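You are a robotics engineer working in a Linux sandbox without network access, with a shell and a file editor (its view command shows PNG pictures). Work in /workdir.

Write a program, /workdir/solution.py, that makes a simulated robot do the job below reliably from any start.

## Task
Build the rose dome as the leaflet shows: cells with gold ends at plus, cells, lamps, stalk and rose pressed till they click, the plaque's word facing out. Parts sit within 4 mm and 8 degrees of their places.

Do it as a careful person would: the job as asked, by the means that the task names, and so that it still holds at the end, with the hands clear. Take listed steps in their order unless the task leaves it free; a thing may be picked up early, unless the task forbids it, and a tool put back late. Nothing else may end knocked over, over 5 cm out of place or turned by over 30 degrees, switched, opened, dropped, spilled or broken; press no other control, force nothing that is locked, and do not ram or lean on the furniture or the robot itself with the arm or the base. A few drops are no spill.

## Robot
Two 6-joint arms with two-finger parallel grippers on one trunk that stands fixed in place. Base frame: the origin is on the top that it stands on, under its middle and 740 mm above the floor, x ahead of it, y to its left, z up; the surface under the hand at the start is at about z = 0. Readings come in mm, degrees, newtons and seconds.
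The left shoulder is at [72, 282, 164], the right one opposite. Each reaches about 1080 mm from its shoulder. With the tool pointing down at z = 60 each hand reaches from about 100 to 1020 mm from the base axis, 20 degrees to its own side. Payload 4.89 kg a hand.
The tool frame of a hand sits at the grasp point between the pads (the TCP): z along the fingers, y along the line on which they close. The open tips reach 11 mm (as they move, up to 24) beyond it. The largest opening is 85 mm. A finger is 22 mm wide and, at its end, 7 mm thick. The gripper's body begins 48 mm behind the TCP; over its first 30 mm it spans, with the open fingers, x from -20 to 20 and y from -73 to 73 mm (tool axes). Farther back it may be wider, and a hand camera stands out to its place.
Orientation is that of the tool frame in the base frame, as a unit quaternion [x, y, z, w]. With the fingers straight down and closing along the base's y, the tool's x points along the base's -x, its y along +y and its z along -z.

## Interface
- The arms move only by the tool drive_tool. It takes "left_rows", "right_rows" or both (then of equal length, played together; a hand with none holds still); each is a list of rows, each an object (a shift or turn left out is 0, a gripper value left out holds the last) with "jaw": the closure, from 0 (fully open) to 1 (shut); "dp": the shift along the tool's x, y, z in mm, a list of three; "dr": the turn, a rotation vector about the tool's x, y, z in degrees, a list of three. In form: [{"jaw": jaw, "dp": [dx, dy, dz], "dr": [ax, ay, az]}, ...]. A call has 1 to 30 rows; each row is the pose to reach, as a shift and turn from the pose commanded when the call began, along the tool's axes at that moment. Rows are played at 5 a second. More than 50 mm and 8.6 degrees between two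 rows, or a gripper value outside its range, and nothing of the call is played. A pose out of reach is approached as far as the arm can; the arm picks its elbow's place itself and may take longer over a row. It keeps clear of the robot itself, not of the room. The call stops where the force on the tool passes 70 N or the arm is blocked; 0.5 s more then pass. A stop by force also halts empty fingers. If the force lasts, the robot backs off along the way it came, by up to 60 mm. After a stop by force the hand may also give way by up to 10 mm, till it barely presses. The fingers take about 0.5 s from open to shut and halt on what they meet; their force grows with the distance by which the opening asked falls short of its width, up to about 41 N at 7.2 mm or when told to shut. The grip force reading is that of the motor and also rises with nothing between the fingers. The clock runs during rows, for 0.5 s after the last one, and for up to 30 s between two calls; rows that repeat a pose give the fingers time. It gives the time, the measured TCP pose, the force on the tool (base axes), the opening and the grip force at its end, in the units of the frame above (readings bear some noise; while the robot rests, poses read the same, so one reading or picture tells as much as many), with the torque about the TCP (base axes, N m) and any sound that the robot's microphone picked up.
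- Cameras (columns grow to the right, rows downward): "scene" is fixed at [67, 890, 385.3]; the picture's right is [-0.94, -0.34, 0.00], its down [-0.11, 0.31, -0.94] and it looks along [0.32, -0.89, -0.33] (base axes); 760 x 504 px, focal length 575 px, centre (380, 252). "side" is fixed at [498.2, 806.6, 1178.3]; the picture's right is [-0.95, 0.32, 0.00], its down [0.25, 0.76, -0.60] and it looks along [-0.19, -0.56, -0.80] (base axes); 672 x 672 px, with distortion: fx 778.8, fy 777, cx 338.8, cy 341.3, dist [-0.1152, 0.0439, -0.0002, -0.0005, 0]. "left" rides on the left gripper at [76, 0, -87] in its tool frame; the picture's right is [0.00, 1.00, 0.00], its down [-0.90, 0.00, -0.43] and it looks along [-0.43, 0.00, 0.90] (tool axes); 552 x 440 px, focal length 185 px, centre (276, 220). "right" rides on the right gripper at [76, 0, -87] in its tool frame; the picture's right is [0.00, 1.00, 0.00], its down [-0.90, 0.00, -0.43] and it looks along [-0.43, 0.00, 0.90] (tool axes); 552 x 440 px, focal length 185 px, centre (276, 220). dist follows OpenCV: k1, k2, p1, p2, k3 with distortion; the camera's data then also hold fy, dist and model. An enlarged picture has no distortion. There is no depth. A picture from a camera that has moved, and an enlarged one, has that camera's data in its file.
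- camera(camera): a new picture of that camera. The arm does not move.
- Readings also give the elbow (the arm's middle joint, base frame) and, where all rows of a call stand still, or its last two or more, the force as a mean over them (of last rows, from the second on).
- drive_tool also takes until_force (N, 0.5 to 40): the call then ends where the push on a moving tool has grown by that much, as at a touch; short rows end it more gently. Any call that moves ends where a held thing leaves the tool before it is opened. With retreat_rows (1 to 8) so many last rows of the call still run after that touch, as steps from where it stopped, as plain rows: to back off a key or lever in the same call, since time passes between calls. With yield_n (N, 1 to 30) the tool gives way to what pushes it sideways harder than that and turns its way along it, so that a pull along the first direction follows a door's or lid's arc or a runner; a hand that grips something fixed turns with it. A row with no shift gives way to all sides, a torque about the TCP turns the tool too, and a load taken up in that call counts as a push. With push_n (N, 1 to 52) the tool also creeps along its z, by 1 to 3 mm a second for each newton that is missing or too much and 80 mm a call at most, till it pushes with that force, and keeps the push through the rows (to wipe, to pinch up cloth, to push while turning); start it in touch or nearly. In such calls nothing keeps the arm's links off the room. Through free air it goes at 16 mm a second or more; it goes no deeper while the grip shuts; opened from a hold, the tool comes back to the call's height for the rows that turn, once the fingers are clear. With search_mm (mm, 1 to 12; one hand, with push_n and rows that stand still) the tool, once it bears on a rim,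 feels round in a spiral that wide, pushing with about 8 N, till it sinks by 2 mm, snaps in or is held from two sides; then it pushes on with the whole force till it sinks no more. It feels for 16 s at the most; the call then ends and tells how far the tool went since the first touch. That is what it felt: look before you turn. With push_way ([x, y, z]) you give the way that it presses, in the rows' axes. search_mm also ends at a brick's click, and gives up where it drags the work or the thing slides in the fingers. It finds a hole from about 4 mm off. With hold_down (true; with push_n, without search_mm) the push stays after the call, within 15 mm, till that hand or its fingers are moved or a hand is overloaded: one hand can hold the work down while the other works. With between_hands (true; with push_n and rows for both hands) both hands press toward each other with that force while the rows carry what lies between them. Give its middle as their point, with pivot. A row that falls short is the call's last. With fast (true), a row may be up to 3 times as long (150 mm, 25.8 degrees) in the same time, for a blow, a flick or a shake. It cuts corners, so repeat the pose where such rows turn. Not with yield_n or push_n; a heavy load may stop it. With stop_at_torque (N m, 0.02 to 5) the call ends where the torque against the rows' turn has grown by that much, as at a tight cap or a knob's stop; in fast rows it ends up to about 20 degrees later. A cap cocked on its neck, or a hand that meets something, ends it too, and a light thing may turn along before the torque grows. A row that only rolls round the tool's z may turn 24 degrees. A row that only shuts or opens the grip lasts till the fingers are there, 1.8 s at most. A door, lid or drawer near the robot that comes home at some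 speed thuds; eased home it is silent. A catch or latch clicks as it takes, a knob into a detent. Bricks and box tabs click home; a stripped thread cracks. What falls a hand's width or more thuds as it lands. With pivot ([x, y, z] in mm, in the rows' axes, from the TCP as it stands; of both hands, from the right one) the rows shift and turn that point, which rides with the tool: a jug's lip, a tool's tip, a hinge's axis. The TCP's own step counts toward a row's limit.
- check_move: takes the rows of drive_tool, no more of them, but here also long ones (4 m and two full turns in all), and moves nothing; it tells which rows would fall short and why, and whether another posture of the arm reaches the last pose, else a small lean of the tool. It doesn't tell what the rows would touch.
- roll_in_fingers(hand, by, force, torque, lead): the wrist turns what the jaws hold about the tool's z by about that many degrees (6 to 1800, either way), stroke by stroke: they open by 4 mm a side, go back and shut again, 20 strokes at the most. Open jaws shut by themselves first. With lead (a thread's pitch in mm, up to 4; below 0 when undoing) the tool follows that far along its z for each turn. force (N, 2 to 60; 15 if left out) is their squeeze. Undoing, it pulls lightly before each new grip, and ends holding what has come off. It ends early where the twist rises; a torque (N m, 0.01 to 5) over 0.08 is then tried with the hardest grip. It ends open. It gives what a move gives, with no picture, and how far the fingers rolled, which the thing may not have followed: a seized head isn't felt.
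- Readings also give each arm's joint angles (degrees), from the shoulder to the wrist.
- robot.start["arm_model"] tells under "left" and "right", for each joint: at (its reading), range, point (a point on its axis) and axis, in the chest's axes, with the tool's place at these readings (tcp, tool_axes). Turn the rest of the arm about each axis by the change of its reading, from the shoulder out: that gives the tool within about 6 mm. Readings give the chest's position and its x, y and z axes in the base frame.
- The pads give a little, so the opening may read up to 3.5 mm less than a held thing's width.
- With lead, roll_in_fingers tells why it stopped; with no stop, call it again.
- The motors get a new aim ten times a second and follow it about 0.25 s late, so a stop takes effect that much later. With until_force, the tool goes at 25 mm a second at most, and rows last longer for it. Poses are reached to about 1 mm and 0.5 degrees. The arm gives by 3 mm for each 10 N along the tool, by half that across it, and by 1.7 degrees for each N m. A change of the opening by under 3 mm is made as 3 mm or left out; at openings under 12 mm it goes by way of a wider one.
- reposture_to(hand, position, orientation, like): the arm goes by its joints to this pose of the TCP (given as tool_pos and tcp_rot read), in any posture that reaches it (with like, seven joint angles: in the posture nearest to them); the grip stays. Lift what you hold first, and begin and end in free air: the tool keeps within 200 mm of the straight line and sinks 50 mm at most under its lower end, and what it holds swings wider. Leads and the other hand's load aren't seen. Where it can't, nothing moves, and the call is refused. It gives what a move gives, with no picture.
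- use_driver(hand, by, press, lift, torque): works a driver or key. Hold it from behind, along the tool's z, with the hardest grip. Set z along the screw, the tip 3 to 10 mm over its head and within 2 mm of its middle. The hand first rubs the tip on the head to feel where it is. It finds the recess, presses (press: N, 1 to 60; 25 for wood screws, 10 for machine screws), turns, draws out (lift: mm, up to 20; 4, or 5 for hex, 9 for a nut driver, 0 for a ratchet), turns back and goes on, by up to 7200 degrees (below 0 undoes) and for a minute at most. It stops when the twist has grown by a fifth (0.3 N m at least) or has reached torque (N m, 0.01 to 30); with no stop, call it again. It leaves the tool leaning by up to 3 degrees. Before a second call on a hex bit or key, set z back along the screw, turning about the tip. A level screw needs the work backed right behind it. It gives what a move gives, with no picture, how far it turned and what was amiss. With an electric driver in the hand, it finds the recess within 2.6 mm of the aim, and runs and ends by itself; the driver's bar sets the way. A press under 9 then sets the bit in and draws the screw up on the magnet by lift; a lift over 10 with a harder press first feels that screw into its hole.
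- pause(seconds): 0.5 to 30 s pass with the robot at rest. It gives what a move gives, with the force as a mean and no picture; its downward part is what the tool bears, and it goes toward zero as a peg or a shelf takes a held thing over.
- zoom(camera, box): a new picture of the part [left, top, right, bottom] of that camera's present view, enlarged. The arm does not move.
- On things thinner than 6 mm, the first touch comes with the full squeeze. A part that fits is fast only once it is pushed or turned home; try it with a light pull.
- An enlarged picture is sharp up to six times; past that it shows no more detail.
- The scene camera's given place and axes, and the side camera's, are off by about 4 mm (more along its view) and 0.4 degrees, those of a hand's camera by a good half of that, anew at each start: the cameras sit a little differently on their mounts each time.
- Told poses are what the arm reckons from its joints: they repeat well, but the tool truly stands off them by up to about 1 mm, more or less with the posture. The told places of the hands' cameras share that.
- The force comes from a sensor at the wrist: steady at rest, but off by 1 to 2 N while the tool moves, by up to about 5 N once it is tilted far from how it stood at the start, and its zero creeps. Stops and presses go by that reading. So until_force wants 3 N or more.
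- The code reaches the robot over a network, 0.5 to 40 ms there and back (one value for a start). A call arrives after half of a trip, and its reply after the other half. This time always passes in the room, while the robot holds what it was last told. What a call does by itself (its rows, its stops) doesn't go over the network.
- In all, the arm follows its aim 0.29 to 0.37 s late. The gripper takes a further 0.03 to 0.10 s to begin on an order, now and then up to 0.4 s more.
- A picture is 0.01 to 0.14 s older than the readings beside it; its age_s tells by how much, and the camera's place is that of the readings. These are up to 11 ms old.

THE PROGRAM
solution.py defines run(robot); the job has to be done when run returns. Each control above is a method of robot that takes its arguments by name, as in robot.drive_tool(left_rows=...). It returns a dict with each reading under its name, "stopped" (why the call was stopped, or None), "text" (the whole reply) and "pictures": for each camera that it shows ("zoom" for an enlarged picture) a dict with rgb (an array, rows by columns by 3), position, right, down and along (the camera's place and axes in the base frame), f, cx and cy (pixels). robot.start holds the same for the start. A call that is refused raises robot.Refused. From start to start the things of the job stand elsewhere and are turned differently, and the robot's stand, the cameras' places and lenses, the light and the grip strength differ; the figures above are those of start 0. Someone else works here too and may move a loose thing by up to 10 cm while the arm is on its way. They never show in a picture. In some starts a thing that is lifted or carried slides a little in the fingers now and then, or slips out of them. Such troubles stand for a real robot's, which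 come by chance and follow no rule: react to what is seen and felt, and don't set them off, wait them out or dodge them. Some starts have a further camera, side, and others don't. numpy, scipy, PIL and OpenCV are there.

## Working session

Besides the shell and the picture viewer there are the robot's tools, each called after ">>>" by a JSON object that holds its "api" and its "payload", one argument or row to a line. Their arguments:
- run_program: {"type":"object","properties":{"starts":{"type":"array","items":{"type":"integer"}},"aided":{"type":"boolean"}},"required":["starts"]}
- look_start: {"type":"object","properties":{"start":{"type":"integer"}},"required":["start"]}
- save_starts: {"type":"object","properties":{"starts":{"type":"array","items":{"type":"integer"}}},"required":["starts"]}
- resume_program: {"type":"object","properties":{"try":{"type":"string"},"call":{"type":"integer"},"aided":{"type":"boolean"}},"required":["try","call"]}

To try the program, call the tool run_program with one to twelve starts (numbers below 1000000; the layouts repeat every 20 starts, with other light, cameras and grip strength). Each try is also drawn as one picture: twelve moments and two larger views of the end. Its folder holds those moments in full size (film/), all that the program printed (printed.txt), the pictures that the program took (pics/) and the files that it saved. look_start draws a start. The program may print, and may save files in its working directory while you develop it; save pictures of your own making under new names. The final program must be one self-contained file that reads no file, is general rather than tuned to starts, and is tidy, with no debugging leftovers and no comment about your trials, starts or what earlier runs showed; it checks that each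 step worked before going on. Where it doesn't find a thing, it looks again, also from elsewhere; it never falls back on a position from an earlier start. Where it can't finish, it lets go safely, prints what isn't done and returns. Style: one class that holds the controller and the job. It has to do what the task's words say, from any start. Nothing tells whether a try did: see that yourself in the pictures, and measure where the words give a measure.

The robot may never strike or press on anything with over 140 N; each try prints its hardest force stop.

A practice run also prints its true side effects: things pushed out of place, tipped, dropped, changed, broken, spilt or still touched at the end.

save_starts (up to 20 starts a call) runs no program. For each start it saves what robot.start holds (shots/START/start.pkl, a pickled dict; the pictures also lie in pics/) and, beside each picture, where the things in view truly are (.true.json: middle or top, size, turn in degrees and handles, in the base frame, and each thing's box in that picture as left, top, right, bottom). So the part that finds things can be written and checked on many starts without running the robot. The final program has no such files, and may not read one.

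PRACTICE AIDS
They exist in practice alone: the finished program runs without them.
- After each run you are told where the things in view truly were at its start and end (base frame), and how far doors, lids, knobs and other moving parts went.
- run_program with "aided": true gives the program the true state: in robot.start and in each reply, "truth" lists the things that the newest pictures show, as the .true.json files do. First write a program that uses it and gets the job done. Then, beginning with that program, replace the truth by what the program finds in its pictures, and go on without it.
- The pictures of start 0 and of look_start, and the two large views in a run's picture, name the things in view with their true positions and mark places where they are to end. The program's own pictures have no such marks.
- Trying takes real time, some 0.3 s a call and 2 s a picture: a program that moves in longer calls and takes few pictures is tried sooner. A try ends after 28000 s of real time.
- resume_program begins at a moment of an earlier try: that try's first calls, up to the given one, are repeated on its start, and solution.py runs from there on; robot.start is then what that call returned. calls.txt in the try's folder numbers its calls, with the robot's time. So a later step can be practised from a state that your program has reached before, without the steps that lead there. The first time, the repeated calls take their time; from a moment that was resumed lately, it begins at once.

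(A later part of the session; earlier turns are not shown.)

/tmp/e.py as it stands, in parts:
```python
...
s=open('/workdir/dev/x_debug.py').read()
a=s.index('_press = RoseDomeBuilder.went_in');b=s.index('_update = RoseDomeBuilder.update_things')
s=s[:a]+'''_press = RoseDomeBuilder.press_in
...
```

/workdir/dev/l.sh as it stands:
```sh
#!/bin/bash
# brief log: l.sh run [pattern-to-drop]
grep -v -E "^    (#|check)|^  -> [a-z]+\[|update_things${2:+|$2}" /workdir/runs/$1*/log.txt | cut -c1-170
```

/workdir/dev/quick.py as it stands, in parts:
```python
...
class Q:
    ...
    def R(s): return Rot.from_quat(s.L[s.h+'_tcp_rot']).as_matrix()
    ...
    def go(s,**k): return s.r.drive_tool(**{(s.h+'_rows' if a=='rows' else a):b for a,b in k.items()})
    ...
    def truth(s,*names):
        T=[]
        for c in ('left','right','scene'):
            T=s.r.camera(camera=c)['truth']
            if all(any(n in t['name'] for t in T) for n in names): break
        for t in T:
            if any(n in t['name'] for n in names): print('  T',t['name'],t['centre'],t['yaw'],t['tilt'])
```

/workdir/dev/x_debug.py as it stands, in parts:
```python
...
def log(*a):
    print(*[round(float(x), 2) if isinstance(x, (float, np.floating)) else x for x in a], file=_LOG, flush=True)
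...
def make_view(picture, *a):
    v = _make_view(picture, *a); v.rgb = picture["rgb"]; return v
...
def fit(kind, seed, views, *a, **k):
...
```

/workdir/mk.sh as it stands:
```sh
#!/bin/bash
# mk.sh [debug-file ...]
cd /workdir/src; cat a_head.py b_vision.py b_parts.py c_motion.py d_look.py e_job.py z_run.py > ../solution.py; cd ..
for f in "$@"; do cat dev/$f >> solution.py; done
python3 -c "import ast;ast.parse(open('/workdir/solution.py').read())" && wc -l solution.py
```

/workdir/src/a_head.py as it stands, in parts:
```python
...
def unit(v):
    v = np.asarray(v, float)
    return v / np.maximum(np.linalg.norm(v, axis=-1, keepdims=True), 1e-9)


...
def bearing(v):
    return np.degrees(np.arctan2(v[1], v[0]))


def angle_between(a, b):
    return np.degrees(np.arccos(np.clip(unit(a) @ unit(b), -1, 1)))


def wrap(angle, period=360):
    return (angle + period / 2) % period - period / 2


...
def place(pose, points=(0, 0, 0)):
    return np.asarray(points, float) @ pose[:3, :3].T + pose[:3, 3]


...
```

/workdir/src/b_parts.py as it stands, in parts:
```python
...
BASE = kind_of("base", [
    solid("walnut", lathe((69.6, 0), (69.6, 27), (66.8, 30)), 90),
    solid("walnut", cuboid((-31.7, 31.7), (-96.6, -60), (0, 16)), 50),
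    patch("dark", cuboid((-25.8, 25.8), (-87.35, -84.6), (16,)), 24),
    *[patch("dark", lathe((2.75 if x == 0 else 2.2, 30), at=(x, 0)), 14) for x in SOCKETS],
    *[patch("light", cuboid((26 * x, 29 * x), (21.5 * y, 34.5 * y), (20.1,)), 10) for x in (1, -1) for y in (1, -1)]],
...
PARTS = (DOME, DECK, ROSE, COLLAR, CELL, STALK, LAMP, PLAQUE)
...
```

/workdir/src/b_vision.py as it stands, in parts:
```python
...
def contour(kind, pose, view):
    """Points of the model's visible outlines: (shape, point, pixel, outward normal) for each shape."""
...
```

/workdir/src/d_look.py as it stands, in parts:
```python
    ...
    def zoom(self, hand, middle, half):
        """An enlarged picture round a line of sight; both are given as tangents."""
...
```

```bash
cd /workdir && dev/l.sh 035_start46 "refit_base|check_grip|examine|direct_grasp|let_go|  pick|price" | head -90; cat dev/quick.py
```

```text
#12 t8 r22 calibrate right
  #27 calibrate base sup 0.93 moved [-0.7  1.7 -0. ] [ 0.  0. -0.] [290.3 -11.   15. ] err [ 0.3 -0.  -0. ] tilt 0.0/0 dyaw 0.3
#27 t40 r42 calibrate left
  #41 calibrate base sup 0.93 moved [0.3 0.  0. ] [ 0.   0.  -0.1] [290.7 -11.   15. ] err [ 0.7  0.  -0. ] tilt 0.0/0 dyaw 0.2
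#41 t67 r60 fetch cell
#58 t88 r81 pick left cell 
  #61 pick cell sup 0.84 moved [-0.1 -0.1 -0.3] [-0.1 -0.   0. ] [206.2 206.   15.6] err [ 1.2 -0.   0.6] tilt 90.5/11
#65 t102 r93 insert left 
  taps cell 1 [-0.4 -0.   5.9] True
  went_in cell touch 5.9 end [-0.4  0.   5.9] F -0.2  True
#82 t122 r117 secure cell
  #84 in_place cell sup 0.77 moved [-0.7 -0.2  0.7] [0.2 1.7 0.1] [285.1  29.6  18.2] err [ 1.1 -0.4 -0.8] tilt 91.7/7
#84 t122 r118 press_from_above left cell
#94 t138 r133 fetch cell
#124 t166 r160 pick right cell 
  #128 pick cell sup 0.86 moved [ 0.3 -0.4  1.1] [-0.1 -0.  -0. ] [210.8 294.4  15.1] err [-0.2 -1.6  0.1] tilt 90.8/11
#132 t182 r173 insert right 
  taps cell 1 [0.1 0.4 5.4] True
  went_in cell touch 5.39 end [0.1 0.3 5.4] F -0.7  True
#148 t203 r199 secure cell
  #150 in_place cell sup 0.8 moved [-0.8  0.2 -0.3] [-0.1  1.7 -0.3] [292.  -26.2  18.3] err [-0.  -0.2 -0.7] tilt 91.7/10
#150 t203 r200 press_from_above right cell
#161 t220 r217 fetch deck
#181 t242 r242 pick left deck 
  #185 pick deck sup 0.94 moved [0.8 0.1 0. ] [ 0.  -0.1 -0. ] [397.3 336.4  17.3] err [ 1.3 -0.6  0.3] tilt 0.1/0 dyaw 0.2
#189 t259 r256 insert left 
  taps deck 1 [ 0.2 -0.3  0.2] True
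  went_in deck touch 0.2 end [ 0.1 -0.3  0.2] F 0.7  True
#204 t277 r282 secure deck
  #206 in_place deck sup 0.85 moved [ 0.  -0.5  0. ] [ 0.4 -0.3  0. ] [288.2   0.7  33. ] err [ 0.2 -0.3  0. ] tilt 0.5/0 dyaw 0.2
#206 t277 r283 fetch lamp
#223 t293 r304 pick left lamp 
  #226 pick lamp sup 0.89 moved [-0.5  0.1 -1. ] [ 0.3 -0.  -0. ] [269.7 145.9  15.8] err [-0.3  0.9  0.8] tilt 88.8/90
#230 t309 r316 insert left 
  taps lamp 3 [-0.2  0.8  7.1] True
  went_in lamp touch 7.11 end [-0.6  0.8  0.8] F 11.3 click True
#255 t341 r368 secure lamp
  #257 in_place lamp sup 0.74 moved [-0.4  0.6  0. ] [0.8 1.2 0. ] [254.3  -4.2  34.5] err [ 1.3 -1.2 -0.5] tilt 1.5/1
#257 t341 r370 fetch lamp
#278 t362 r396 pick left lamp 
  #281 pick lamp sup 0.91 moved [-0.6 -0.1 -0.9] [ 0. -0.  0.] [287.5 343.2  15.8] err [-0.5 -0.8  0.8] tilt 89.9/90
#285 t376 r409 insert left 
  taps lamp 5 [-0.7 -0.8  7.1] True
  went_in lamp touch 6.98 end [-0.4 -1.   0.2] F 13.2 click True
#314 t414 r470 secure lamp
  #316 in_place lamp sup 0.64 moved [-0.1  0.1  0.1] [1.2 0.6 0.1] [325.4   6.1  34.6] err [ 1.4  0.1 -0.4] tilt 1.4/1
#316 t414 r472 fetch stalk
#335 t434 r492 pick right stalk 
  #338 pick stalk sup 0.93 moved [ 0.2  0.  -0.2] [-0.  -0.3  0. ] [ 296.  -255.4   48.2] err [-0.  -0.4  0.2] tilt 0.1/0
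#342 t448 r503 insert right 
  taps stalk 1 [-0.6 -0.1  8. ] True
  went_in stalk touch 8.0 end [-5.1 -3.7  1.1] F 19.1  True
#365 t475 r547 secure stalk
  #367 in_place stalk sup 0.15 moved [ 0.4 -0.3  0.1] [-0.5 -0.4  0. ] [289.    0.8  62.1] err [ 0.  -0.2  1.1] tilt 0.6/0
#367 t475 r548 press_from_above right stalk
#381 t496 r574 fetch collar
#397 t510 r587 search_base collar
  #408 search_base collar sup 0.17 moved [ 0.2 -0.2  1.6] [-1.6  4.7 -4.9] [289.8   0.9  67.5] err [ 32.8 466.9  57.5] tilt 5.0/57 dyaw 18.9
#424 t538 r610 search_base collar
  #435 search_base collar sup 0.17 moved [ 0.2 -0.1  2. ] [-1.9  5.4 -4.8] [289.8   1.   67.9] err [ 32.8 467.   57.9] tilt 5.7/57 dyaw 19.0
#468 t586 r650 pick right collar 
  #471 pick collar sup 0.87 moved [ 0.1  0.1 -0. ] [0.  0.5 0.3] [ 257.6 -467.1   10.4] err [ 0.6 -1.1  0.4] tilt 59.4/57 dyaw 0.1
#475 t598 r660 insert right 
  taps collar 1 [0.2 0.5 0.2] True
  went_in collar touch 0.24 end [0.1 0.5 0.2] F -2.1  True
#492 t626 r701 secure collar
  #494 in_place collar sup 0.3 moved [ 0.  -0.3  0. ] [ 0.7  0.3 -0.6] [289.5   0.4  63. ] err [ 0.5 -0.6  0. ] tilt 0.8/0 dyaw 1.2
#494 t626 r702 fetch rose
#526 t657 r730 pick right rose 
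  #530 pick rose sup 0.77 moved [0.2 0.4 0.1] [-0.  0.  0.] [ 134.5 -238.6   26.6] err [ 0.5 -0.6 -0.4] tilt 0.6/0
#534 t673 r741 insert right 
  taps rose 4 [0.  0.1 4. ] True
  went_in rose touch 3.97 end [ 0.4  0.8 -1.1] F 5.6 click True
#559 t706 r799 secure rose
  #561 in_place rose sup 0.83 moved [ 0.1 -0.1  0. ] [0.1 0.3 0. ] [289.5   0.5 112. ] err [ 0.5 -0.5  1. ] tilt 0.3/1
#561 t706 r800 fetch plaque
  #579 face_word_out plaque sup 1.0 moved [ 0.2 -0.2  0.2] [0.  0.1 0. ] [ 213.8 -368.7   21.7] err [-0.2 -0.7 -0.3] tilt 0.5/0 dyaw 179.9
#581 t726 r817 pick right plaque 
  #584 pick plaque sup 0.94 moved [ 0.2 -0.   0.2] [-0.1 -0.   0.3] [ 213.6 -369.1   21.7] err [-0.4 -1.1 -0.3] tilt 0.6/0 dyaw 0.1
#588 t739 r829 insert right 
  taps plaque 1 [-0.3  0.3 -0.3] True
  went_in plaque touch -0.28 end [-0.3  0.1 -0.3] F -1.0  True
#603 t758 r856 secure plaque
  #605 in_place plaque sup 0.82 moved [-0.6 -0.6 -0. ] [-1.2  0.8  0.7] [300.4 -84.7  20. ] err [ 0.4 -0.7 -0. ] tilt 1.4/0 dyaw 1.1
#605 t758 r858 fetch dome
#622 t772 r872 pick right dome 
  #625 pick dome sup 0.58 moved [-0.2  0.2  0.1] [0.1 0.1 0. ] [ 445.5 -375.    87.7] err [ 0.5  0.  -0.3] tilt 0.2/0
#629 t785 r881 insert right 
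  !! insert the right hand was stopped: stopped in row 4 (right hand): the held thing left the tool; the commanded pose is now the measured one
  !! fetch the right hand was stopped: stopped in row 4 (right hand): the held thing left the tool; the commanded pose is now the measured one
import numpy as np
from scipy.spatial.transform import Rotation as Rot
np.set_printoptions(precision=1,suppress=True)
class Q:
    def __init__(s,robot,h): s.r=robot;s.h=h;s.L=robot.start
    def R(s): return Rot.from_quat(s.L[s.h+'_tcp_rot']).as_matrix()
    def show(s,t,r):
        h=s.h;s.L=r;print(t,'t%.0f'%r['time'],r[h+'_tool_pos'],'F',r[h+'_contact_force'],'w',r[h+'_width'],r[h+'_finger_force'],(r['stopped'] or '')[:260],r.get('heard') or '',{k:v for k,v in r.items() if not k.startswith(('left_','right_','chest','left j','right j','stop','heard')) and k not in('text','pictures','time','truth')} or '');return r
    def go(s,**k): return s.r.drive_tool(**{(s.h+'_rows' if a=='rows' else a):b for a,b in k.items()})
    def jaw(s,w): return s.show('jaw%s'%w,s.go(rows=[dict(jaw=1-w/85)]*3))
    def by(s,d,n=2,**k):
        dp=s.R().T@np.array(d,float)
        return s.show('by%s'%np.array(d),s.go(rows=[dict(dp=list(dp*(i+1)/n)) for i in range(n)]+[dict(dp=list(dp))],**k))
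    def search(s,push,mm,n=3):
        return s.show('search',s.go(rows=[dict(dp=[0,0,0])]*n,push_n=push,search_mm=mm,push_way=list(s.R().T@[0,0,-1.])))
    def truth(s,*names):
        T=[]
        for c in ('left','right','scene'):
            T=s.r.camera(camera=c)['truth']
            if all(any(n in t['name'] for t in T) for n in names): break
        for t in T:
            if any(n in t['name'] for n in names): print('  T',t['name'],t['centre'],t['yaw'],t['tilt'])
```

```bash
cd /workdir && sed -n '84,99p' runs/035_start51/calls.txt | cut -c1-420; cat > solution.py <<'E'
E
cat dev/quick.py > solution.py; cat >> solution.py <<'E'
def run(robot):
    q=Q(robot,'left')
    p0=np.array(robot.start.get('left_tool_pos',[360.5,34.4,64.1]));c=np.zeros(3)
    def by(d,n=1):
        nonlocal c
        c=c+d; dp=q.R().T@np.array(d,float)
        r=q.go(rows=[dict(dp=list(dp*(i+1)/n)) for i in range(n)]+[dict(dp=list(dp))]);q.L=r
        print('cmd',c,'err',np.array(r['left_tool_pos'])-p0-c)
    for d in [(0,-.5,0)]*6+[(0,.5,0)]*6+[(0,0,5),(0,0,-5)]+[(-.5,0,0)]*5+[(.5,0,0)]*5+[(0,-1.7,0),(0,0,5),(0,0,-5),(0,0,-5)]: by(np.array(d,float))
E
```

```text
84 118.5 s zoom
85 119.6 s drive_tool
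86 121.1 s drive_tool
87 122.4 s drive_tool
88 124.4 s drive_tool
89 125.9 s drive_tool
90 128.0 s drive_tool
91 129.5 s drive_tool
92 131.6 s drive_tool
93 133.1 s drive_tool
94 135.1 s drive_tool
95 136.5 s drive_tool
96 138.7 s drive_tool
97 140.2 s drive_tool
98 142.1 s drive_tool
99 144.1 s drive_tool
```

>>> {"api": "resume_program", "payload": {
  "try": "035_start51",
  "call": 84,
  "aided": true
}}

```text
start 51: the program ran to its end; ended at 149 s after 28 calls; force stops 0; side effects: dome cell1 is still touched; picture: runs/036_start51/film.png
truly, at the start (base frame, mm): dome base middle [402.0, 35.0, 15.0], turned 92.0 degrees; moss deck middle [438.0, 277.0, 17.0], turned 120.0 degrees; rose leaf collar middle [329.0, -366.0, 10.0], turned 136.0 degrees; brass plaque middle [233.0, -282.0, 22.0], turned -86.0 degrees; clear dome middle [415.0, -173.0, 88.0], turned 150.0 degrees; battery cell middle [246.0, 403.0, 15.0], turned -89.0 degrees; battery cell middle [247.0, 313.0, 15.0], turned -89.0 degrees; lamp plug middle [343.0, 473.0, 15.0], turned 34.0 degrees; lamp plug middle [491.0, 411.0, 15.0], turned 24.0 degrees; rose stalk middle [305.0, -162.0, 48.0], turned -86.0 degrees; velvet rose head middle [199.0, -188.0, 35.0], turned 138.0 degrees; rose dome leaflet middle [628.0, 47.0, 133.0], turned -91.0 degrees; rose dome trimmings board middle [335.0, -235.0, 11.0], turned -86.0 degrees; rose dome parts board middle [355.0, 360.0, 10.0], turned -89.0 degrees
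truly, at the end (base frame, mm): dome base middle [402.0, 35.0, 15.0], turned 92.0 degrees; moss deck middle [438.0, 277.0, 17.0], turned 120.0 degrees; rose leaf collar middle [329.0, -366.0, 10.0], turned 136.0 degrees; brass plaque middle [233.0, -282.0, 22.0], turned -86.0 degrees; clear dome middle [415.0, -173.0, 88.0], turned 150.0 degrees; battery cell middle [246.0, 403.0, 15.0], turned -89.0 degrees; battery cell middle [361.0, 32.0, 39.0], turned 92.0 degrees; lamp plug middle [343.0, 473.0, 15.0], turned 34.0 degrees; lamp plug middle [491.0, 411.0, 15.0], turned 24.0 degrees; rose stalk middle [305.0, -162.0, 48.0], turned -86.0 degrees; velvet rose head middle [199.0, -188.0, 35.0], turned 138.0 degrees; rose dome leaflet middle [628.0, 47.0, 133.0], turned -91.0 degrees; rose dome trimmings board middle [335.0, -235.0, 11.0], turned -86.0 degrees; rose dome parts board middle [355.0, 360.0, 10.0], turned -89.0 degrees
cmd [ 0.  -0.5  0. ] err [ 0.  -0.5 -0.3]
cmd [ 0. -1.  0.] err [ 0.   0.  -0.3]
cmd [ 0.  -1.5  0. ] err [ 0.1 -0.8 -0.2]
cmd [ 0. -2.  0.] err [ 0.1 -0.3 -0.2]
cmd [ 0.  -2.5  0. ] err [ 0.1 -0.6 -0.4]
cmd [ 0. -3.  0.] err [ 0.1 -0.1 -0.4]
cmd [ 0.  -2.5  0. ] err [ 0.1 -0.6 -0.4]
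cmd [ 0. -2.  0.] err [ 0.1 -1.1 -0.4]
cmd [ 0.  -1.5  0. ] err [ 0.2 -0.6 -0.7]
cmd [ 0. -1.  0.] err [ 0.2 -1.1 -0.7]
cmd [ 0.  -0.5  0. ] err [ 0.1 -0.6 -0.8]
cmd [0. 0. 0.] err [ 0.1 -1.1 -0.8]
cmd [0. 0. 5.] err [-0.2 -0.4  0. ]
cmd [0. 0. 0.] err [ 0.  -0.5 -0.7]
cmd [-0.5  0.   0. ] err [ 0.5 -0.5 -0.6]
cmd [-1.  0.  0.] err [ 0.  -0.6 -0.5]
cmd [-1.5  0.   0. ] err [ 0.5 -0.5 -0.5]
cmd [-2.  0.  0.] err [ 1.  -0.5 -0.5]
cmd [-2.5  0.   0. ] err [ 0.2 -0.7 -0.6]
cmd [-2.  0.  0.] err [-0.3 -0.7 -0.6]
cmd [-1.5  0.   0. ] err [ 0.3 -0.6 -0.8]
cmd [-1.  0.  0.] err [-0.2 -0.7 -0.8]
cmd [-0.5  0.   0. ] err [ 0.1 -0.4 -0.3]
cmd [0. 0. 0.] err [ 0.5 -0.4 -0.4]
cmd [ 0.  -1.7  0. ] err [ 0.7 -0.6 -0.6]
cmd [ 0.  -1.7  5. ] err [ 0.6 -0.9 -0.3]
cmd [ 0.  -1.7  0. ] err [ 0.6 -0.8 -0.4]
cmd [ 0.  -1.7 -5. ] err [ 0.4 -0.6 -0.6]
```

```bash
cd /workdir && ./mk.sh x_debug.py && cat > dev/pk.py <<'E'
import pickle,glob,sys
exec(''.join(open('/workdir/src/'+f).read() for f in ('a_head.py','b_vision.py','b_parts.py')))
np.set_printoptions(precision=1,suppress=True,linewidth=200)
KINDS={k.name:k for k in (BASE,*PARTS)}
TAGS = {"base": "dome base", "cell": "battery cell", "lamp": "lamp plug", "deck": "moss deck", "stalk": "rose stalk", "collar": "rose leaf collar", "rose": "velvet rose head", "plaque": "brass plaque", "dome": "clear dome"}
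def load(f):
    d=pickle.load(open(f,'rb'));hand=None;V=[]
    for v in d['views']:
        rgb=cv2.imdecode(v['rgb'],1);g=list(d['gains'].values())[0]
        w=make_view(dict(rgb=rgb,f=v['f'],cx=v['centre'][0]+.5,cy=v['centre'][1]+.5),g,v['camera'].copy());w.free=cv2.imdecode(v['free'],0);w.rgb=rgb;w.tool=v['tool'];V.append(w)
    d['V']=V;d['K']=KINDS[d['kind']];return SimpleNamespace(**d)
E
cat > /tmp/t.py <<'E'
exec(open('/workdir/dev/pk.py').read())
np.set_printoptions(precision=3)
d=load('runs/035_start51/k0084_check_grip_cell.pkl');print(d.V[0].tool,d.seed,d.pose,d.V[0].tool@d.pose,sep='\n')
b=load('runs/035_start51/k0083_refit_base_base.pkl');print(b.pose,place(b.pose,(0,28,13.5)))
print([ (t['name'],t['centre'],t['yaw']) for t in d.truth])
E
python3 /tmp/t.py
```

```text
1510 solution.py
[[ -0.032   0.999   0.    360.255]
 [  0.999   0.032  -0.001  36.262]
 [ -0.001   0.     -1.     64.24 ]
 [  0.      0.      0.      1.   ]]
[[-0.     0.     1.     0.206]
 [-0.131 -0.991  0.     0.   ]
 [ 0.991 -0.131  0.    20.337]
 [ 0.     0.     0.     1.   ]]
[[-0.011  0.002  1.     0.558]
 [-0.131 -0.991  0.001  0.813]
 [ 0.991 -0.131  0.011 20.326]
 [ 0.     0.     0.     1.   ]]
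[[ -0.13   -0.991  -0.031 361.053]
 [ -0.016  -0.029   0.999  36.835]
 [ -0.991   0.13   -0.012  43.914]
 [  0.      0.      0.      1.   ]]
[[ -0.03   -1.      0.    388.681]
 [  1.     -0.03    0.     35.928]
 [  0.      0.      1.      0.   ]
 [  0.      0.      0.      1.   ]] [360.694  35.083  13.501]
[('dome base', [402.0, 35.0, 15.0], 92.0), ('moss deck', [438.0, 277.0, 17.0], 120.0), ('rose leaf collar', [329.0, -366.0, 10.0], 136.0), ('brass plaque', [233.0, -282.0, 22.0], -86.0), ('clear dome', [415.0, -173.0, 88.0], 150.0), ('battery cell', [246.0, 403.0, 15.0], -89.0), ('battery cell', [361.0, 35.0, 44.0], 92.0), ('lamp plug', [343.0, 473.0, 15.0], 34.0), ('lamp plug', [491.0, 411.0, 15.0], 24.0), ('rose stalk', [305.0, -162.0, 48.0], -86.0), ('velvet rose head', [199.0, -188.0, 35.0], 138.0), ('rose dome leaflet', [628.0, 47.0, 133.0], -91.0), ('rose dome trimmings board', [335.0, -235.0, 11.0], -86.0), ('rose dome parts board', [355.0, 360.0, 10.0], -89.0)]
```

```bash
cd /workdir && ls runs/035_start51/pics | head -8; ls runs/035_start51/pics | grep -E "^0?8[0-9]"; cat > /tmp/t.py <<'E'
exec(open('/workdir/dev/pk.py').read())
import json,re
np.set_printoptions(precision=2)
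for run in ['035_start51','035_start47','035_start44','035_start46']:
    L=open('runs/%s/log.txt'%run).read()
    pos={int(m[1]):(m[2],np.array(m[3].split(),float)) for m in re.finditer(r'#(\d+) ([lr]) \[([^\]]*)\] F',L)}
    for f in sorted(glob.glob('runs/%s/k*check_grip*'%run))[:9]:
        d=pickle.load(open(f,'rb'));n=int(f.split('/k')[1][:4]);T=d['views'][0]['tool']
        k=max(k for k in pos if k<n)
        print(run,n,k,pos[k][0],d['kind'],T[:3,:3].T@(T[:3,3]-pos[k][1]), 'tilt %.0f'%angle_between(T[:3,2],-Z))
E
python3 /tmp/t.py; cat start0/pics/000_left.json
```

```text
000_left.json
000_left.png
000_right.json
000_right.png
000_scene.json
000_scene.png
000_side.json
000_side.png
086_zoom.json
086_zoom.png
035_start51 84 82 l cell [ 1.87 -0.19 -0.14] tilt 0
035_start47 75 73 l cell [-0.89  1.32 -0.15] tilt 0
035_start47 104 102 l cell [-0.62  1.47  0.11] tilt 1
035_start47 133 131 l cell [-0.83  1.42 -0.12] tilt 0
035_start47 217 215 l cell [ 0.73  0.6  -0.14] tilt 0
035_start47 285 283 l cell [-0.67  1.32  0.2 ] tilt 7
035_start47 345 343 l deck [-0.63  1.1  -0.07] tilt 0
035_start47 399 397 r lamp [-0.21  0.19 -0.65] tilt 46
035_start47 409 408 r lamp [-0.2   0.46 -0.4 ] tilt 48
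035_start47 497 495 l lamp [-1.5   0.99  1.13] tilt 46
035_start44 76 74 l cell [-0.05 -1.59  0.1 ] tilt 8
035_start44 142 140 r cell [-0.33 -0.9  -0.38] tilt 8
035_start44 206 204 l deck [-0.38 -1.59  0.53] tilt 0
035_start44 296 294 l lamp [-1.92 -1.68  0.36] tilt 46
035_start44 325 323 l lamp [-1.92 -1.61  0.71] tilt 48
035_start44 354 352 l lamp [-1.9  -1.62  0.52] tilt 50
035_start44 439 437 l lamp [-0.87 -0.23 -0.29] tilt 30
035_start44 451 450 l lamp [-0.8   0.07 -0.23] tilt 31
035_start44 680 678 l lamp [ 0.22 -0.21  0.01] tilt 0
035_start46 74 72 l cell [ 0.01 -0.01  0.2 ] tilt 8
035_start46 140 138 r cell [ 0.14  0.97 -0.12] tilt 7
035_start46 197 195 l deck [-0.    0.07  0.18] tilt 0
035_start46 238 236 l lamp [0.09 0.71 0.28] tilt 30
035_start46 293 291 l lamp [-0.24 -0.01  0.63] tilt 30
035_start46 350 348 r stalk [ 0.4  -0.15 -0.03] tilt 0
035_start46 362 361 r stalk [-0.13 -0.2   0.15] tilt 2
035_start46 484 482 r collar [ 0.31 -0.08  0.43] tilt 50
035_start46 542 540 r rose [ 0.02 -0.04 -0.03] tilt 15
{"position": [589.9, 337.3, 371.7], "right": [0.0002, 1.0, 0.0012], "down": [0.9027, -0.0007, 0.4302], "along": [0.4302, 0.001, -0.9027], "f": 185.0, "cx": 276.0, "cy": 220.0, "age_s": 0.04}
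```

```bash
cd /workdir && cat > /tmp/t.py <<'E'
exec(open('/workdir/dev/pk.py').read())
import json,re
np.set_printoptions(precision=2)
A=[];B=[]
for run in sorted(glob.glob('runs/03[1-5]_*')):
    try:L=open('%s/log.txt'%run).read()
    except: continue
    pos={int(m[1]):(m[2],np.array(m[3].split(),float)) for m in re.finditer(r'#(\d+) ([lr]) \[([^\]]*)\] F',L)}
    errs={int(m[1]):(m[2],np.array(m[3].split(),float)) for m in re.finditer(r'#(\d+) (check_grip|refit_base|pick) .*? err \[([^\]]*)\]',L)}
    rows=[]
    for f in sorted(glob.glob('%s/k*'%run)):
        n=int(f.split('/k')[1][:4])
        if n not in errs or n-1 not in pos and n-2 not in pos: continue
        d=pickle.load(open(f,'rb'));T=d['views'][0]['tool']
        k=max(k for k in pos if k<n)
        if abs(errs[n][1]).max()>4 or angle_between(T[:3,2],-Z)>20: continue
        rows.append((pos[k][0],T[:3,3]-pos[k][1],errs[n][1]))
    for h in 'lr':
        D=np.array([r[1] for r in rows if r[0]==h]);E=np.array([r[2] for r in rows if r[0]==h])
        if len(D)>2:
            print(run,h,len(D),'d mean',D.mean(0),'sd',D.std(0),'err mean',E.mean(0),'sd',E.std(0),'err-d sd',(E-D).std(0));A.append(D);B.append(E)
A=np.vstack(A)[:,:2].ravel();B=np.vstack(B)[:,:2].ravel();print('slope',A@B/(A@A),'rms err',B.std(),'rms err-d',(B-A).std(),'rms d',A.std())
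E
python3 /tmp/t.py
cat dev/quick.py > solution.py; cat >> solution.py <<'E'
np.set_printoptions(precision=2,suppress=True)
def T(r,h): return Rot.from_quat(r[h+'_tcp_rot']).as_matrix(),np.array(r[h+'_tool_pos'])
def rel(r,p,h):
    R,t=T(r,h);C=np.column_stack([p['right'],p['down'],p['along']])
    return R.T@(np.array(p['position'])-t),Rot.from_matrix(R.T@C).as_euler('zxy',degrees=True)
def run(robot):
    h='left';s=robot.start;print('start',*rel(s,s['pictures'][h],h))
    def show(r0):
        r=robot.camera(camera=h);z=robot.zoom(camera=h,box=[100,100,300,260])
        print(r0[h+'_tool_pos'],'cam',*rel(r0,r['pictures'][h],h),'zoom',*rel(r0,z['pictures']['zoom'],h), r.get(h+'_tool_pos'), z.get(h+'_tool_pos'),list(r0['pictures']))
    show(robot.drive_tool(left_rows=[{}]))
    for dp,dr in [((200,0,0),0),((0,-200,0),0),((0,0,0),90),((0,0,0),90),((0,0,-150),0),((0,0,0),-180)]:
        show(robot.drive_tool(left_rows=[dict(dp=list(np.array(dp)*min(1,k/24)),dr=[0,0,dr*min(1,k/24)]) for k in range(1,28)]))
E
```

```text
runs/031_start26 l 10 d mean [-0.15 -0.21 -0.13] sd [0.39 0.38 0.13] err mean [-0.66 -0.79  0.28] sd [0.4  0.32 0.43] err-d sd [0.45 0.58 0.5 ]
runs/031_start26 r 9 d mean [-0.51  0.18 -0.18] sd [0.39 0.2  0.1 ] err mean [-0.52 -0.14  0.06] sd [0.58 0.5  0.3 ] err-d sd [0.9  0.56 0.31]
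runs/031_start34 l 9 d mean [ 0.21  0.5  -0.09] sd [0.36 0.37 0.17] err mean [-0.64  0.86  0.04] sd [0.27 0.44 0.52] err-d sd [0.24 0.8  0.61]
runs/031_start34 r 23 d mean [ 0.24  0.05 -0.14] sd [0.18 0.18 0.17] err mean [0.93 0.26 0.16] sd [0.36 0.57 0.39] err-d sd [0.37 0.54 0.45]
runs/031_start7 l 12 d mean [-0.93  1.09  0.05] sd [0.7  0.56 0.12] err mean [-0.58  0.93  0.16] sd [0.45 0.67 0.47] err-d sd [0.76 0.61 0.45]
runs/031_start7 r 5 d mean [0.2  0.78 0.31] sd [0.53 0.25 0.16] err mean [0.28 0.76 0.26] sd [0.32 0.6  0.32] err-d sd [0.6  0.4  0.37]
runs/032_start46 l 10 d mean [ 0.06 -0.03 -0.05] sd [0.27 0.5  0.21] err mean [ 0.31 -0.22  0.18] sd [0.49 0.27 0.4 ] err-d sd [0.35 0.41 0.48]
runs/032_start46 r 11 d mean [ 0.15 -0.37 -0.23] sd [0.24 0.28 0.12] err mean [ 0.4  -0.36 -0.02] sd [0.44 0.58 0.73] err-d sd [0.52 0.54 0.73]
runs/032_start47 l 15 d mean [ 0.34 -1.23 -0.03] sd [0.45 0.3  0.11] err mean [ 1.01 -0.33  0.25] sd [0.6  0.65 0.37] err-d sd [0.52 0.75 0.41]
runs/032_start51 l 10 d mean [-0.01  1.54  0.16] sd [0.46 0.39 0.12] err mean [0.59 1.59 0.03] sd [0.2  0.57 0.17] err-d sd [0.49 0.49 0.18]
runs/032_start51 r 23 d mean [ 0.24 -0.3   0.02] sd [0.28 0.66 0.12] err mean [ 0.57 -0.21  0.08] sd [0.46 0.39 0.36] err-d sd [0.41 0.56 0.36]
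runs/035_start44 l 17 d mean [-0.94 -0.16 -0.13] sd [0.73 0.45 0.24] err mean [-0.92  1.05  0.16] sd [0.4  0.31 0.38] err-d sd [0.96 0.57 0.26]
runs/035_start44 r 5 d mean [0.78 0.69 0.36] sd [0.04 0.24 0.15] err mean [0.54 0.38 0.16] sd [0.26 0.54 0.21] err-d sd [0.27 0.5  0.23]
runs/035_start46 l 10 d mean [ 0.07  0.01 -0.08] sd [0.24 0.52 0.19] err mean [ 0.38 -0.11  0.2 ] sd [0.61 0.22 0.35] err-d sd [0.49 0.44 0.34]
runs/035_start46 r 22 d mean [ 0.12 -0.29 -0.11] sd [0.19 0.31 0.17] err mean [ 0.06 -0.6  -0.09] sd [0.71 0.49 0.58] err-d sd [0.7 0.6 0.6]
runs/035_start47 l 25 d mean [ 0.23 -0.98  0.01] sd [0.7  0.47 0.19] err mean [ 0.76 -0.4   0.19] sd [0.54 0.5  0.32] err-d sd [0.55 0.81 0.29]
runs/035_start51 l 4 d mean [0.14 1.43 0.11] sd [0.66 0.69 0.11] err mean [0.3  1.12 0.03] sd [0.19 0.54 0.11] err-d sd [0.49 0.31 0.21]
slope 0.5892111540156941 rms err 0.8032578294021588 rms err-d 0.7345099932889683 rms d 0.7223540583912765
```

>>> {"api": "run_program", "payload": {
  "starts": [51],
  "aided": true
}}

```text
start 51: the program ran to its end; ended at 38 s after 21 calls; force stops 0; side effects: none; picture: runs/037_start51/film.png
truly, at the start (base frame, mm): dome base middle [402.0, 35.0, 15.0], turned 92.0 degrees; moss deck middle [438.0, 277.0, 17.0], turned 120.0 degrees; rose leaf collar middle [329.0, -366.0, 10.0], turned 136.0 degrees; brass plaque middle [233.0, -282.0, 22.0], turned -86.0 degrees; clear dome middle [415.0, -173.0, 88.0], turned 150.0 degrees; battery cell middle [246.0, 403.0, 15.0], turned -89.0 degrees; battery cell middle [247.0, 313.0, 15.0], turned -89.0 degrees; lamp plug middle [343.0, 473.0, 15.0], turned 34.0 degrees; lamp plug middle [491.0, 411.0, 15.0], turned 24.0 degrees; rose stalk middle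 [305.0, -162.0, 48.0], turned -86.0 degrees; velvet rose head middle [199.0, -188.0, 35.0], turned 138.0 degrees; rose dome leaflet middle [628.0, 47.0, 133.0], turned -91.0 degrees; rose dome trimmings board middle [335.0, -235.0, 11.0], turned -86.0 degrees; rose dome parts board middle [355.0, 360.0, 10.0], turned -89.0 degrees
truly, at the end (base frame, mm): dome base middle [402.0, 35.0, 15.0], turned 92.0 degrees; moss deck middle [438.0, 277.0, 17.0], turned 120.0 degrees; rose leaf collar middle [329.0, -366.0, 10.0], turned 136.0 degrees; brass plaque middle [233.0, -282.0, 22.0], turned -86.0 degrees; clear dome middle [415.0, -173.0, 88.0], turned 150.0 degrees; battery cell middle [246.0, 403.0, 15.0], turned -89.0 degrees; battery cell middle [247.0, 313.0, 15.0], turned -89.0 degrees; lamp plug middle [343.0, 473.0, 15.0], turned 34.0 degrees; lamp plug middle [491.0, 411.0, 15.0], turned 24.0 degrees; rose stalk middle [305.0, -162.0, 48.0], turned -86.0 degrees; velvet rose head middle [199.0, -188.0, 35.0], turned 138.0 degrees; rose dome leaflet middle [628.0, 47.0, 133.0], turned -91.0 degrees; rose dome trimmings board middle [335.0, -235.0, 11.0], turned -86.0 degrees
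start [ 75.     0.95 -88.4 ] [ 90.06   0.04 -25.49]
[562.2, 195.9, 286.8] cam [ 75.1   0.8 -88.3] [ 89.96  -0.01 -25.49] zoom [ 75.1   0.8 -88.3] [ 89.96  -0.01 -25.49] None None []
[362.4, 195.9, 286.3] cam [ 75.     1.15 -88.6 ] [ 90.07   0.04 -25.5 ] zoom [ 75.     1.15 -88.6 ] [ 90.07   0.04 -25.5 ] None None []
[362.2, -3.9, 286.1] cam [ 75.1    1.05 -88.6 ] [ 90.05   0.03 -25.48] zoom [ 75.1    1.05 -88.6 ] [ 90.05   0.03 -25.49] None None []
[362.3, -4.6, 286.6] cam [ 76.8    0.47 -88.6 ] [ 90.05   0.   -25.51] zoom [ 76.8    0.47 -88.6 ] [ 90.05   0.   -25.51] None None []
[362.1, -4.9, 287.1] cam [ 76.42  -1.21 -88.75] [ 90.02   0.01 -25.47] zoom [ 76.42  -1.21 -88.75] [ 90.02   0.01 -25.47] None None []
[361.9, -4.2, 436.8] cam [ 76.52  -0.91 -88.75] [ 90.    -0.   -25.48] zoom [ 76.52  -0.91 -88.75] [ 90.    -0.   -25.48] None None []
[361.9, -4.2, 436.6] cam [ 74.92   0.85 -88.75] [ 90.02   0.05 -25.51] zoom [ 74.92   0.85 -88.75] [ 90.02   0.05 -25.52] None None []
```

```bash
cd /workdir && sed -n '/pick right dome/,$p' runs/035_start46/log.txt | cut -c1-150 | grep -v "^  -> [a-z]*\[" | head -60
```

```text
#622 t772 r872 pick right dome 
    #624 r [ 445.8 -374.8  220.3] F [-0.8  0.2 -0.5] w 34.0 0.0  
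  #625 pick dome sup 0.58 moved [-0.2  0.2  0.1] [0.1 0.1 0. ] [ 445.5 -375.    87.7] err [ 0.5  0.  -0.3] tilt 0.2/0
    #626 r [ 445.6 -375.5  192.4] F [0.2 0.5 0.1] w 34.0 0.0  
    #627 r [ 445.6 -375.4  175. ] F [ 0.1 -0.5 -0.7] w 34.0 0.1  
    #628 r [ 445.5 -375.3  175. ] F [ 0.3  0.3 -1.3] w 21.6 28.0  
    #629 r [ 445.  -375.4  215.2] F [ 0.1  0.  -2.4] w 21.6 27.4  
#629 t785 r881 insert right 
    #632 r [ 448.  -307.6  245.2] F [-0.5  0.3 -1.3] w 0.0 22.2  stopped in row 4 (right hand): the held thing left the tool; the commanded pose is no
  !! insert the right hand was stopped: stopped in row 4 (right hand): the held thing left the tool; the commanded pose is now the measured one
  !! fetch the right hand was stopped: stopped in row 4 (right hand): the held thing left the tool; the commanded pose is now the measured one
#632 t786 r883 recover dome
#632 t786 r883 fetch dome
#640 t794 r892 update_things left 
#648 t800 r898 update_things right 
#648 t800 r899 search_base dome
  #659 search_base dome sup 0.15 moved [-0.5 -0.2 -0.8] [-0.   0.2  0.1] [289.5   0.8 106.2] err [-157.5  361.8   18.2] tilt 0.2/0
  #668 examine dome sup 0.67 moved [ 1.1 -0.2  2.2] [-0.1  0.4 -1.4] [ 446.8 -361.8   87.7] err [-0.2 -0.8 -0.3] tilt 0.0/0
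  #668 examine dome sup 0.67 moved [-0.  0.  0.] [ 0.   0.  -2.3] [ 446.8 -361.8   87.7] err [-0.2 -0.8 -0.3] tilt 0.0/0
#668 t824 r918 direct_grasp right dome  
  -> price 0.1 open 33.5 tilt 0 az -15
#670 t824 r919 pick right dome 
    #672 r [ 446.3 -361.3  219.2] F [ 0.2 -0.1 -1.6] w 34.0 0.1  
  #673 pick dome sup 0.57 moved [-0.5  0.1  0.1] [0.  0.2 0. ] [ 446.5 -361.8   87.9] err [-0.5 -0.8 -0.1] tilt 0.2/0
    #674 r [ 447.2 -361.8  193.6] F [-0.3  0.3 -0.9] w 34.0 0.1  
    #675 r [ 447.1 -361.8  174.8] F [-0.3  0.8 -0.4] w 34.0 0.1  
    #676 r [ 447.  -361.9  174.9] F [-0.3  0.   0.3] w 21.6 27.8  
    #677 r [ 446.7 -361.9  214.1] F [ 0.1 -0.2 -3. ] w 21.6 27.6  
#677 t836 r929 insert right 
    #680 r [289.6   1.2 390.9] F [ 0.  -0.1 -2.8] w 21.6 27.9  
  #681 refit_base base sup 0.85 moved [-0. -0.  0.] [ 0.  -0.   0.5] [291.5 -12.5  15. ] err [ 0.5 -0.5  0. ] tilt 0.0/0 dyaw -0.1
    #683 r [289.8   1.4 320.9] F [-0.3  0.1 -2.4] w 21.6 27.9  
  #684 refit_base base sup 0.88 moved [0.  0.3 0. ] [ 0. -0.  0.] [291.5 -12.1  15. ] err [ 0.5 -0.1  0. ] tilt 0.0/0 dyaw -0.0
  #685 check_grip dome sup 0.8 moved [ 0.6 -0.2 -1.2] [ 0.3  0.2 -0. ] [289.7  -0.2 234.7] err [-0.3 -1.2  0.7] tilt 0.5/0
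    #686 r [290.7   2.4 320.9] F [-0.3  0.1 -2.3] w 21.6 27.9  
    #687 r [290.7   2.7 202. ] F [-0.5  0.2 -2.3] w 21.6 28.2  
    #688 r [290.5   2.  198.4] F [ 0.   0.1 -2. ] w 21.6 27.8  
    #689 r [290.6   2.4 191.4] F [ 0.1 -0.1 -2.2] w 21.6 27.6  TOUCH
  taps dome 1 [0.2 0.  1.6] True
  went_in dome touch 1.56 end [0.1 0.7 1.6] F -2.2  True
#689 t854 r951 let_go right 40
    #690 r [290.6   2.4 191.2] F [ 0.1 -0.2 -1.3] w 21.6 27.7  
    #691 r [290.6   2.4 191.1] F [ 0.2 -0.3 -0.2] w 40.0 0.0  
    #692 r [290.9   2.1 235.9] F [-0.1 -0.5 -1.7] w 40.0 0.0  
#692 t859 r957 secure dome
  #693 refit_base base sup 0.78 moved [-0.3 -0.4  0. ] [ 0.  -0.   0.1] [291.3 -12.6  15. ] err [ 0.3 -0.6  0. ] tilt 0.0/0 dyaw 0.1
  #694 in_place dome sup 0.86 moved [0.2 0.1 0.2] [-0.2  0.2 -0.1] [289.9   1.3 104.2] err [-0.1 -0.7  0.2] tilt 0.3/0
  FINAL []
END #696 t864 r961 cpu41
```

```bash
cd /workdir && cat dev/quick.py > solution.py; cat >> solution.py <<'E'
def run(robot):
    q=Q(robot,'left')
    def circle(r,dz):
        R=q.R();rows=[dict(dp=list(R.T@np.array([r*np.cos(a)*(k<9),r*np.sin(a)*(k<9),-dz*min(1,(k+1)/8)]))) for k,a in enumerate(np.linspace(0,2*np.pi*10/8,11))]
        return q.show('circle',q.go(rows=rows))
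    q.by((0,0,-2));q.by((0,0,-2))
    for i in range(6):
        r=circle(2.0,2.5)
        if r.get('heard'): break
    q.by((0,0,25),5);q.truth('lamp','base')
E
```

```text
(no output)
```

>>> {"api": "resume_program", "payload": {
  "try": "035_start44",
  "call": 460,
  "aided": true
}}

```text
start 44: the program ran to its end; ended at 667 s after 8 calls; force stops 0; side effects: none; picture: runs/038_start44/film.png
truly, at the start (base frame, mm): dome base middle [255.0, 84.0, 15.0], turned -84.0 degrees; moss deck middle [401.0, 447.0, 17.0], turned 27.0 degrees; rose leaf collar middle [291.0, -349.0, 15.0], turned 113.0 degrees; brass plaque middle [221.0, -262.0, 22.0], turned -92.0 degrees; clear dome middle [423.0, -248.0, 88.0], turned 176.0 degrees; battery cell middle [251.0, 385.0, 15.0], turned -90.0 degrees; battery cell middle [251.0, 295.0, 15.0], turned -90.0 degrees; lamp plug middle [282.0, 400.0, 15.0], turned -117.0 degrees; lamp plug middle [512.0, 279.0, 15.0], turned -121.0 degrees; rose stalk middle [305.0, -149.0, 48.0], turned -92.0 degrees; velvet rose head middle [221.0, -182.0, 35.0], turned -40.0 degrees; rose dome leaflet middle [630.0, 33.0, 133.0], turned -90.0 degrees; rose dome parts board middle [360.0, 340.0, 10.0], turned -90.0 degrees; rose dome trimmings board middle [327.0, -225.0, 11.0], turned -92.0 degrees
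truly, at the end (base frame, mm): dome base middle [254.0, 84.0, 15.0], turned -84.0 degrees; moss deck middle [268.0, 85.0, 33.0], turned -84.0 degrees; rose leaf collar middle [291.0, -349.0, 15.0], turned 113.0 degrees; clear dome middle [423.0, -248.0, 88.0], turned 176.0 degrees; battery cell middle [240.0, 82.0, 14.0], turned -84.0 degrees; battery cell middle [295.0, 88.0, 14.0], turned -85.0 degrees; lamp plug middle [380.0, 259.0, 15.0], turned 91.0 degrees; lamp plug middle [264.0, 120.0, 35.0], turned 27.0 degrees; rose stalk middle [305.0, -149.0, 48.0], turned -92.0 degrees; velvet rose head middle [221.0, -182.0, 35.0], turned -40.0 degrees; rose dome parts board middle [360.0, 340.0, 10.0], turned -90.0 degrees; rose dome trimmings board middle [327.0, -225.0, 11.0], turned -92.0 degrees; rose dome leaflet middle [630.0, 33.0, 133.0], turned -90.0 degrees
by[ 0  0 -2] t653 [263.0, 121.8, 78.0] F [-0.7, 1.3, 6.1] w 0.0 26.7   
by[ 0  0 -2] t654 [263.1, 121.5, 77.8] F [-2.0, 1.5, 11.5] w 0.0 23.7   
circle t657 [263.6, 120.4, 77.2] F [-3.2, 1.3, 17.8] w 0.0 24.5   
circle t660 [263.5, 120.5, 76.6] F [-3.2, 1.4, 23.4] w 0.0 24.3   
circle t662 [263.5, 120.8, 75.9] F [-3.7, 1.9, 25.9] w 0.0 24.3   
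circle t665 [263.2, 121.7, 73.2] F [-5.6, 3.6, 25.6] w 0.0 24.2  snap 
by[ 0  0 25] t667 [262.8, 121.5, 89.3] F [0.7, 0.6, 0.6] w 0.0 27.6   
  T dome base [254.0, 84.0, 15.0] -84.0 0
  T lamp plug [380.0, 259.0, 15.0] 91.0 90
  T lamp plug [264.0, 120.0, 35.0] 27.0 3
```

```bash
cd /workdir && cat > /tmp/t.py <<'E'
exec(open('/workdir/dev/pk.py').read())
rows=[]
for f in sorted(glob.glob('runs/03[25]*/k*refit_base*')):
    d=load(f);T=[t for t in d.truth if t['name']=='dome base']
    if not T or T[0]['centre'][2]>16: continue
    t=np.array(T[0]['centre']);v=d.V[0];way=unit(place(d.pose,(0,0,20))-place(v.camera));el=np.degrees(np.arcsin(-way[2]));h=unit(way*(1,1,0))
    out=[el]
    for z in (0.01,1.5):
        p,s,_=fit(BASE,d.pose,[v],(3,3,z,.01,.01,2),(8,5,3,2,1.2));e=place(p,(0,-13.5,15))-t
        out+=[e@h,e@np.cross(Z,h),e[2],wrap(bearing(p[:3,0])-T[0]['yaw']),s]
    rows.append(out)
R=np.array(rows);R=R[R[:,5]>.5]
np.set_printoptions(precision=2)
for lo,hi in((0,35),(35,45),(45,60),(60,91)):
    S=R[(R[:,0]>=lo)&(R[:,0]<hi)];print(lo,len(S),'\n mean',S.mean(0),'\n sd  ',S.std(0))
E
python3 /tmp/t.py
```

```text
0 49 
 mean [21.43  2.73  0.47 -0.    0.31  0.67  3.22  0.47 -0.45  0.39  0.7 ] 
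 sd   [4.5  0.7  0.57 0.   0.9  0.05 0.73 0.57 0.29 0.95 0.04]
35 24 
 mean [38.87  0.61  0.24 -0.   -0.25  0.78  1.03  0.27 -0.56 -0.21  0.81] 
 sd   [2.34 0.98 0.62 0.   0.37 0.04 1.07 0.74 0.26 0.3  0.04]
45 37 
 mean [55.18  0.08  0.4  -0.   -0.06  0.84  0.12  0.4  -0.05 -0.06  0.84] 
 sd   [3.94 0.85 0.61 0.   0.25 0.03 0.85 0.61 0.22 0.26 0.03]
60 71 
 mean [69.13 -0.17  0.01 -0.   -0.04  0.88 -0.21  0.    0.17 -0.04  0.89] 
 sd   [5.83 0.64 0.79 0.   0.19 0.06 0.61 0.78 0.29 0.19 0.05]
```

```bash
cd /workdir && cat > /tmp/t.py <<'E'
exec(open('/workdir/dev/pk.py').read())
ims=[]
for f,g in (('035_start44/k0295','035_start44/k0224'),('035_start47/k0496','035_start47/k0353')):
    d=load('runs/%s_refit_base_base.pkl'%f);good=pickle.load(open('runs/%s_refit_base_base.pkl'%g,'rb'))['pose'];v=d.V[0]
    im=cv2.resize(v.rgb,None,fx=2.4,fy=2.4,interpolation=cv2.INTER_CUBIC);im=(255*(im/255.)**.6).astype(np.uint8)
    for pose,c in((good,(0,255,0)),(d.pose,(255,0,255))):
        for sh,pt,px,n in contour(BASE,pose,v):
            for q in px: cv2.circle(im,tuple(np.round(((q+.5)*2.4-.5)*8).astype(int).tolist()),12,c,-1,cv2.LINE_AA,3)
    ims.append(im[80:760,100:1250])
cv2.imwrite('/tmp/a.png',np.vstack(ims)[...,::-1])
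E
python3 /tmp/t.py
```

```text
(no output)
```

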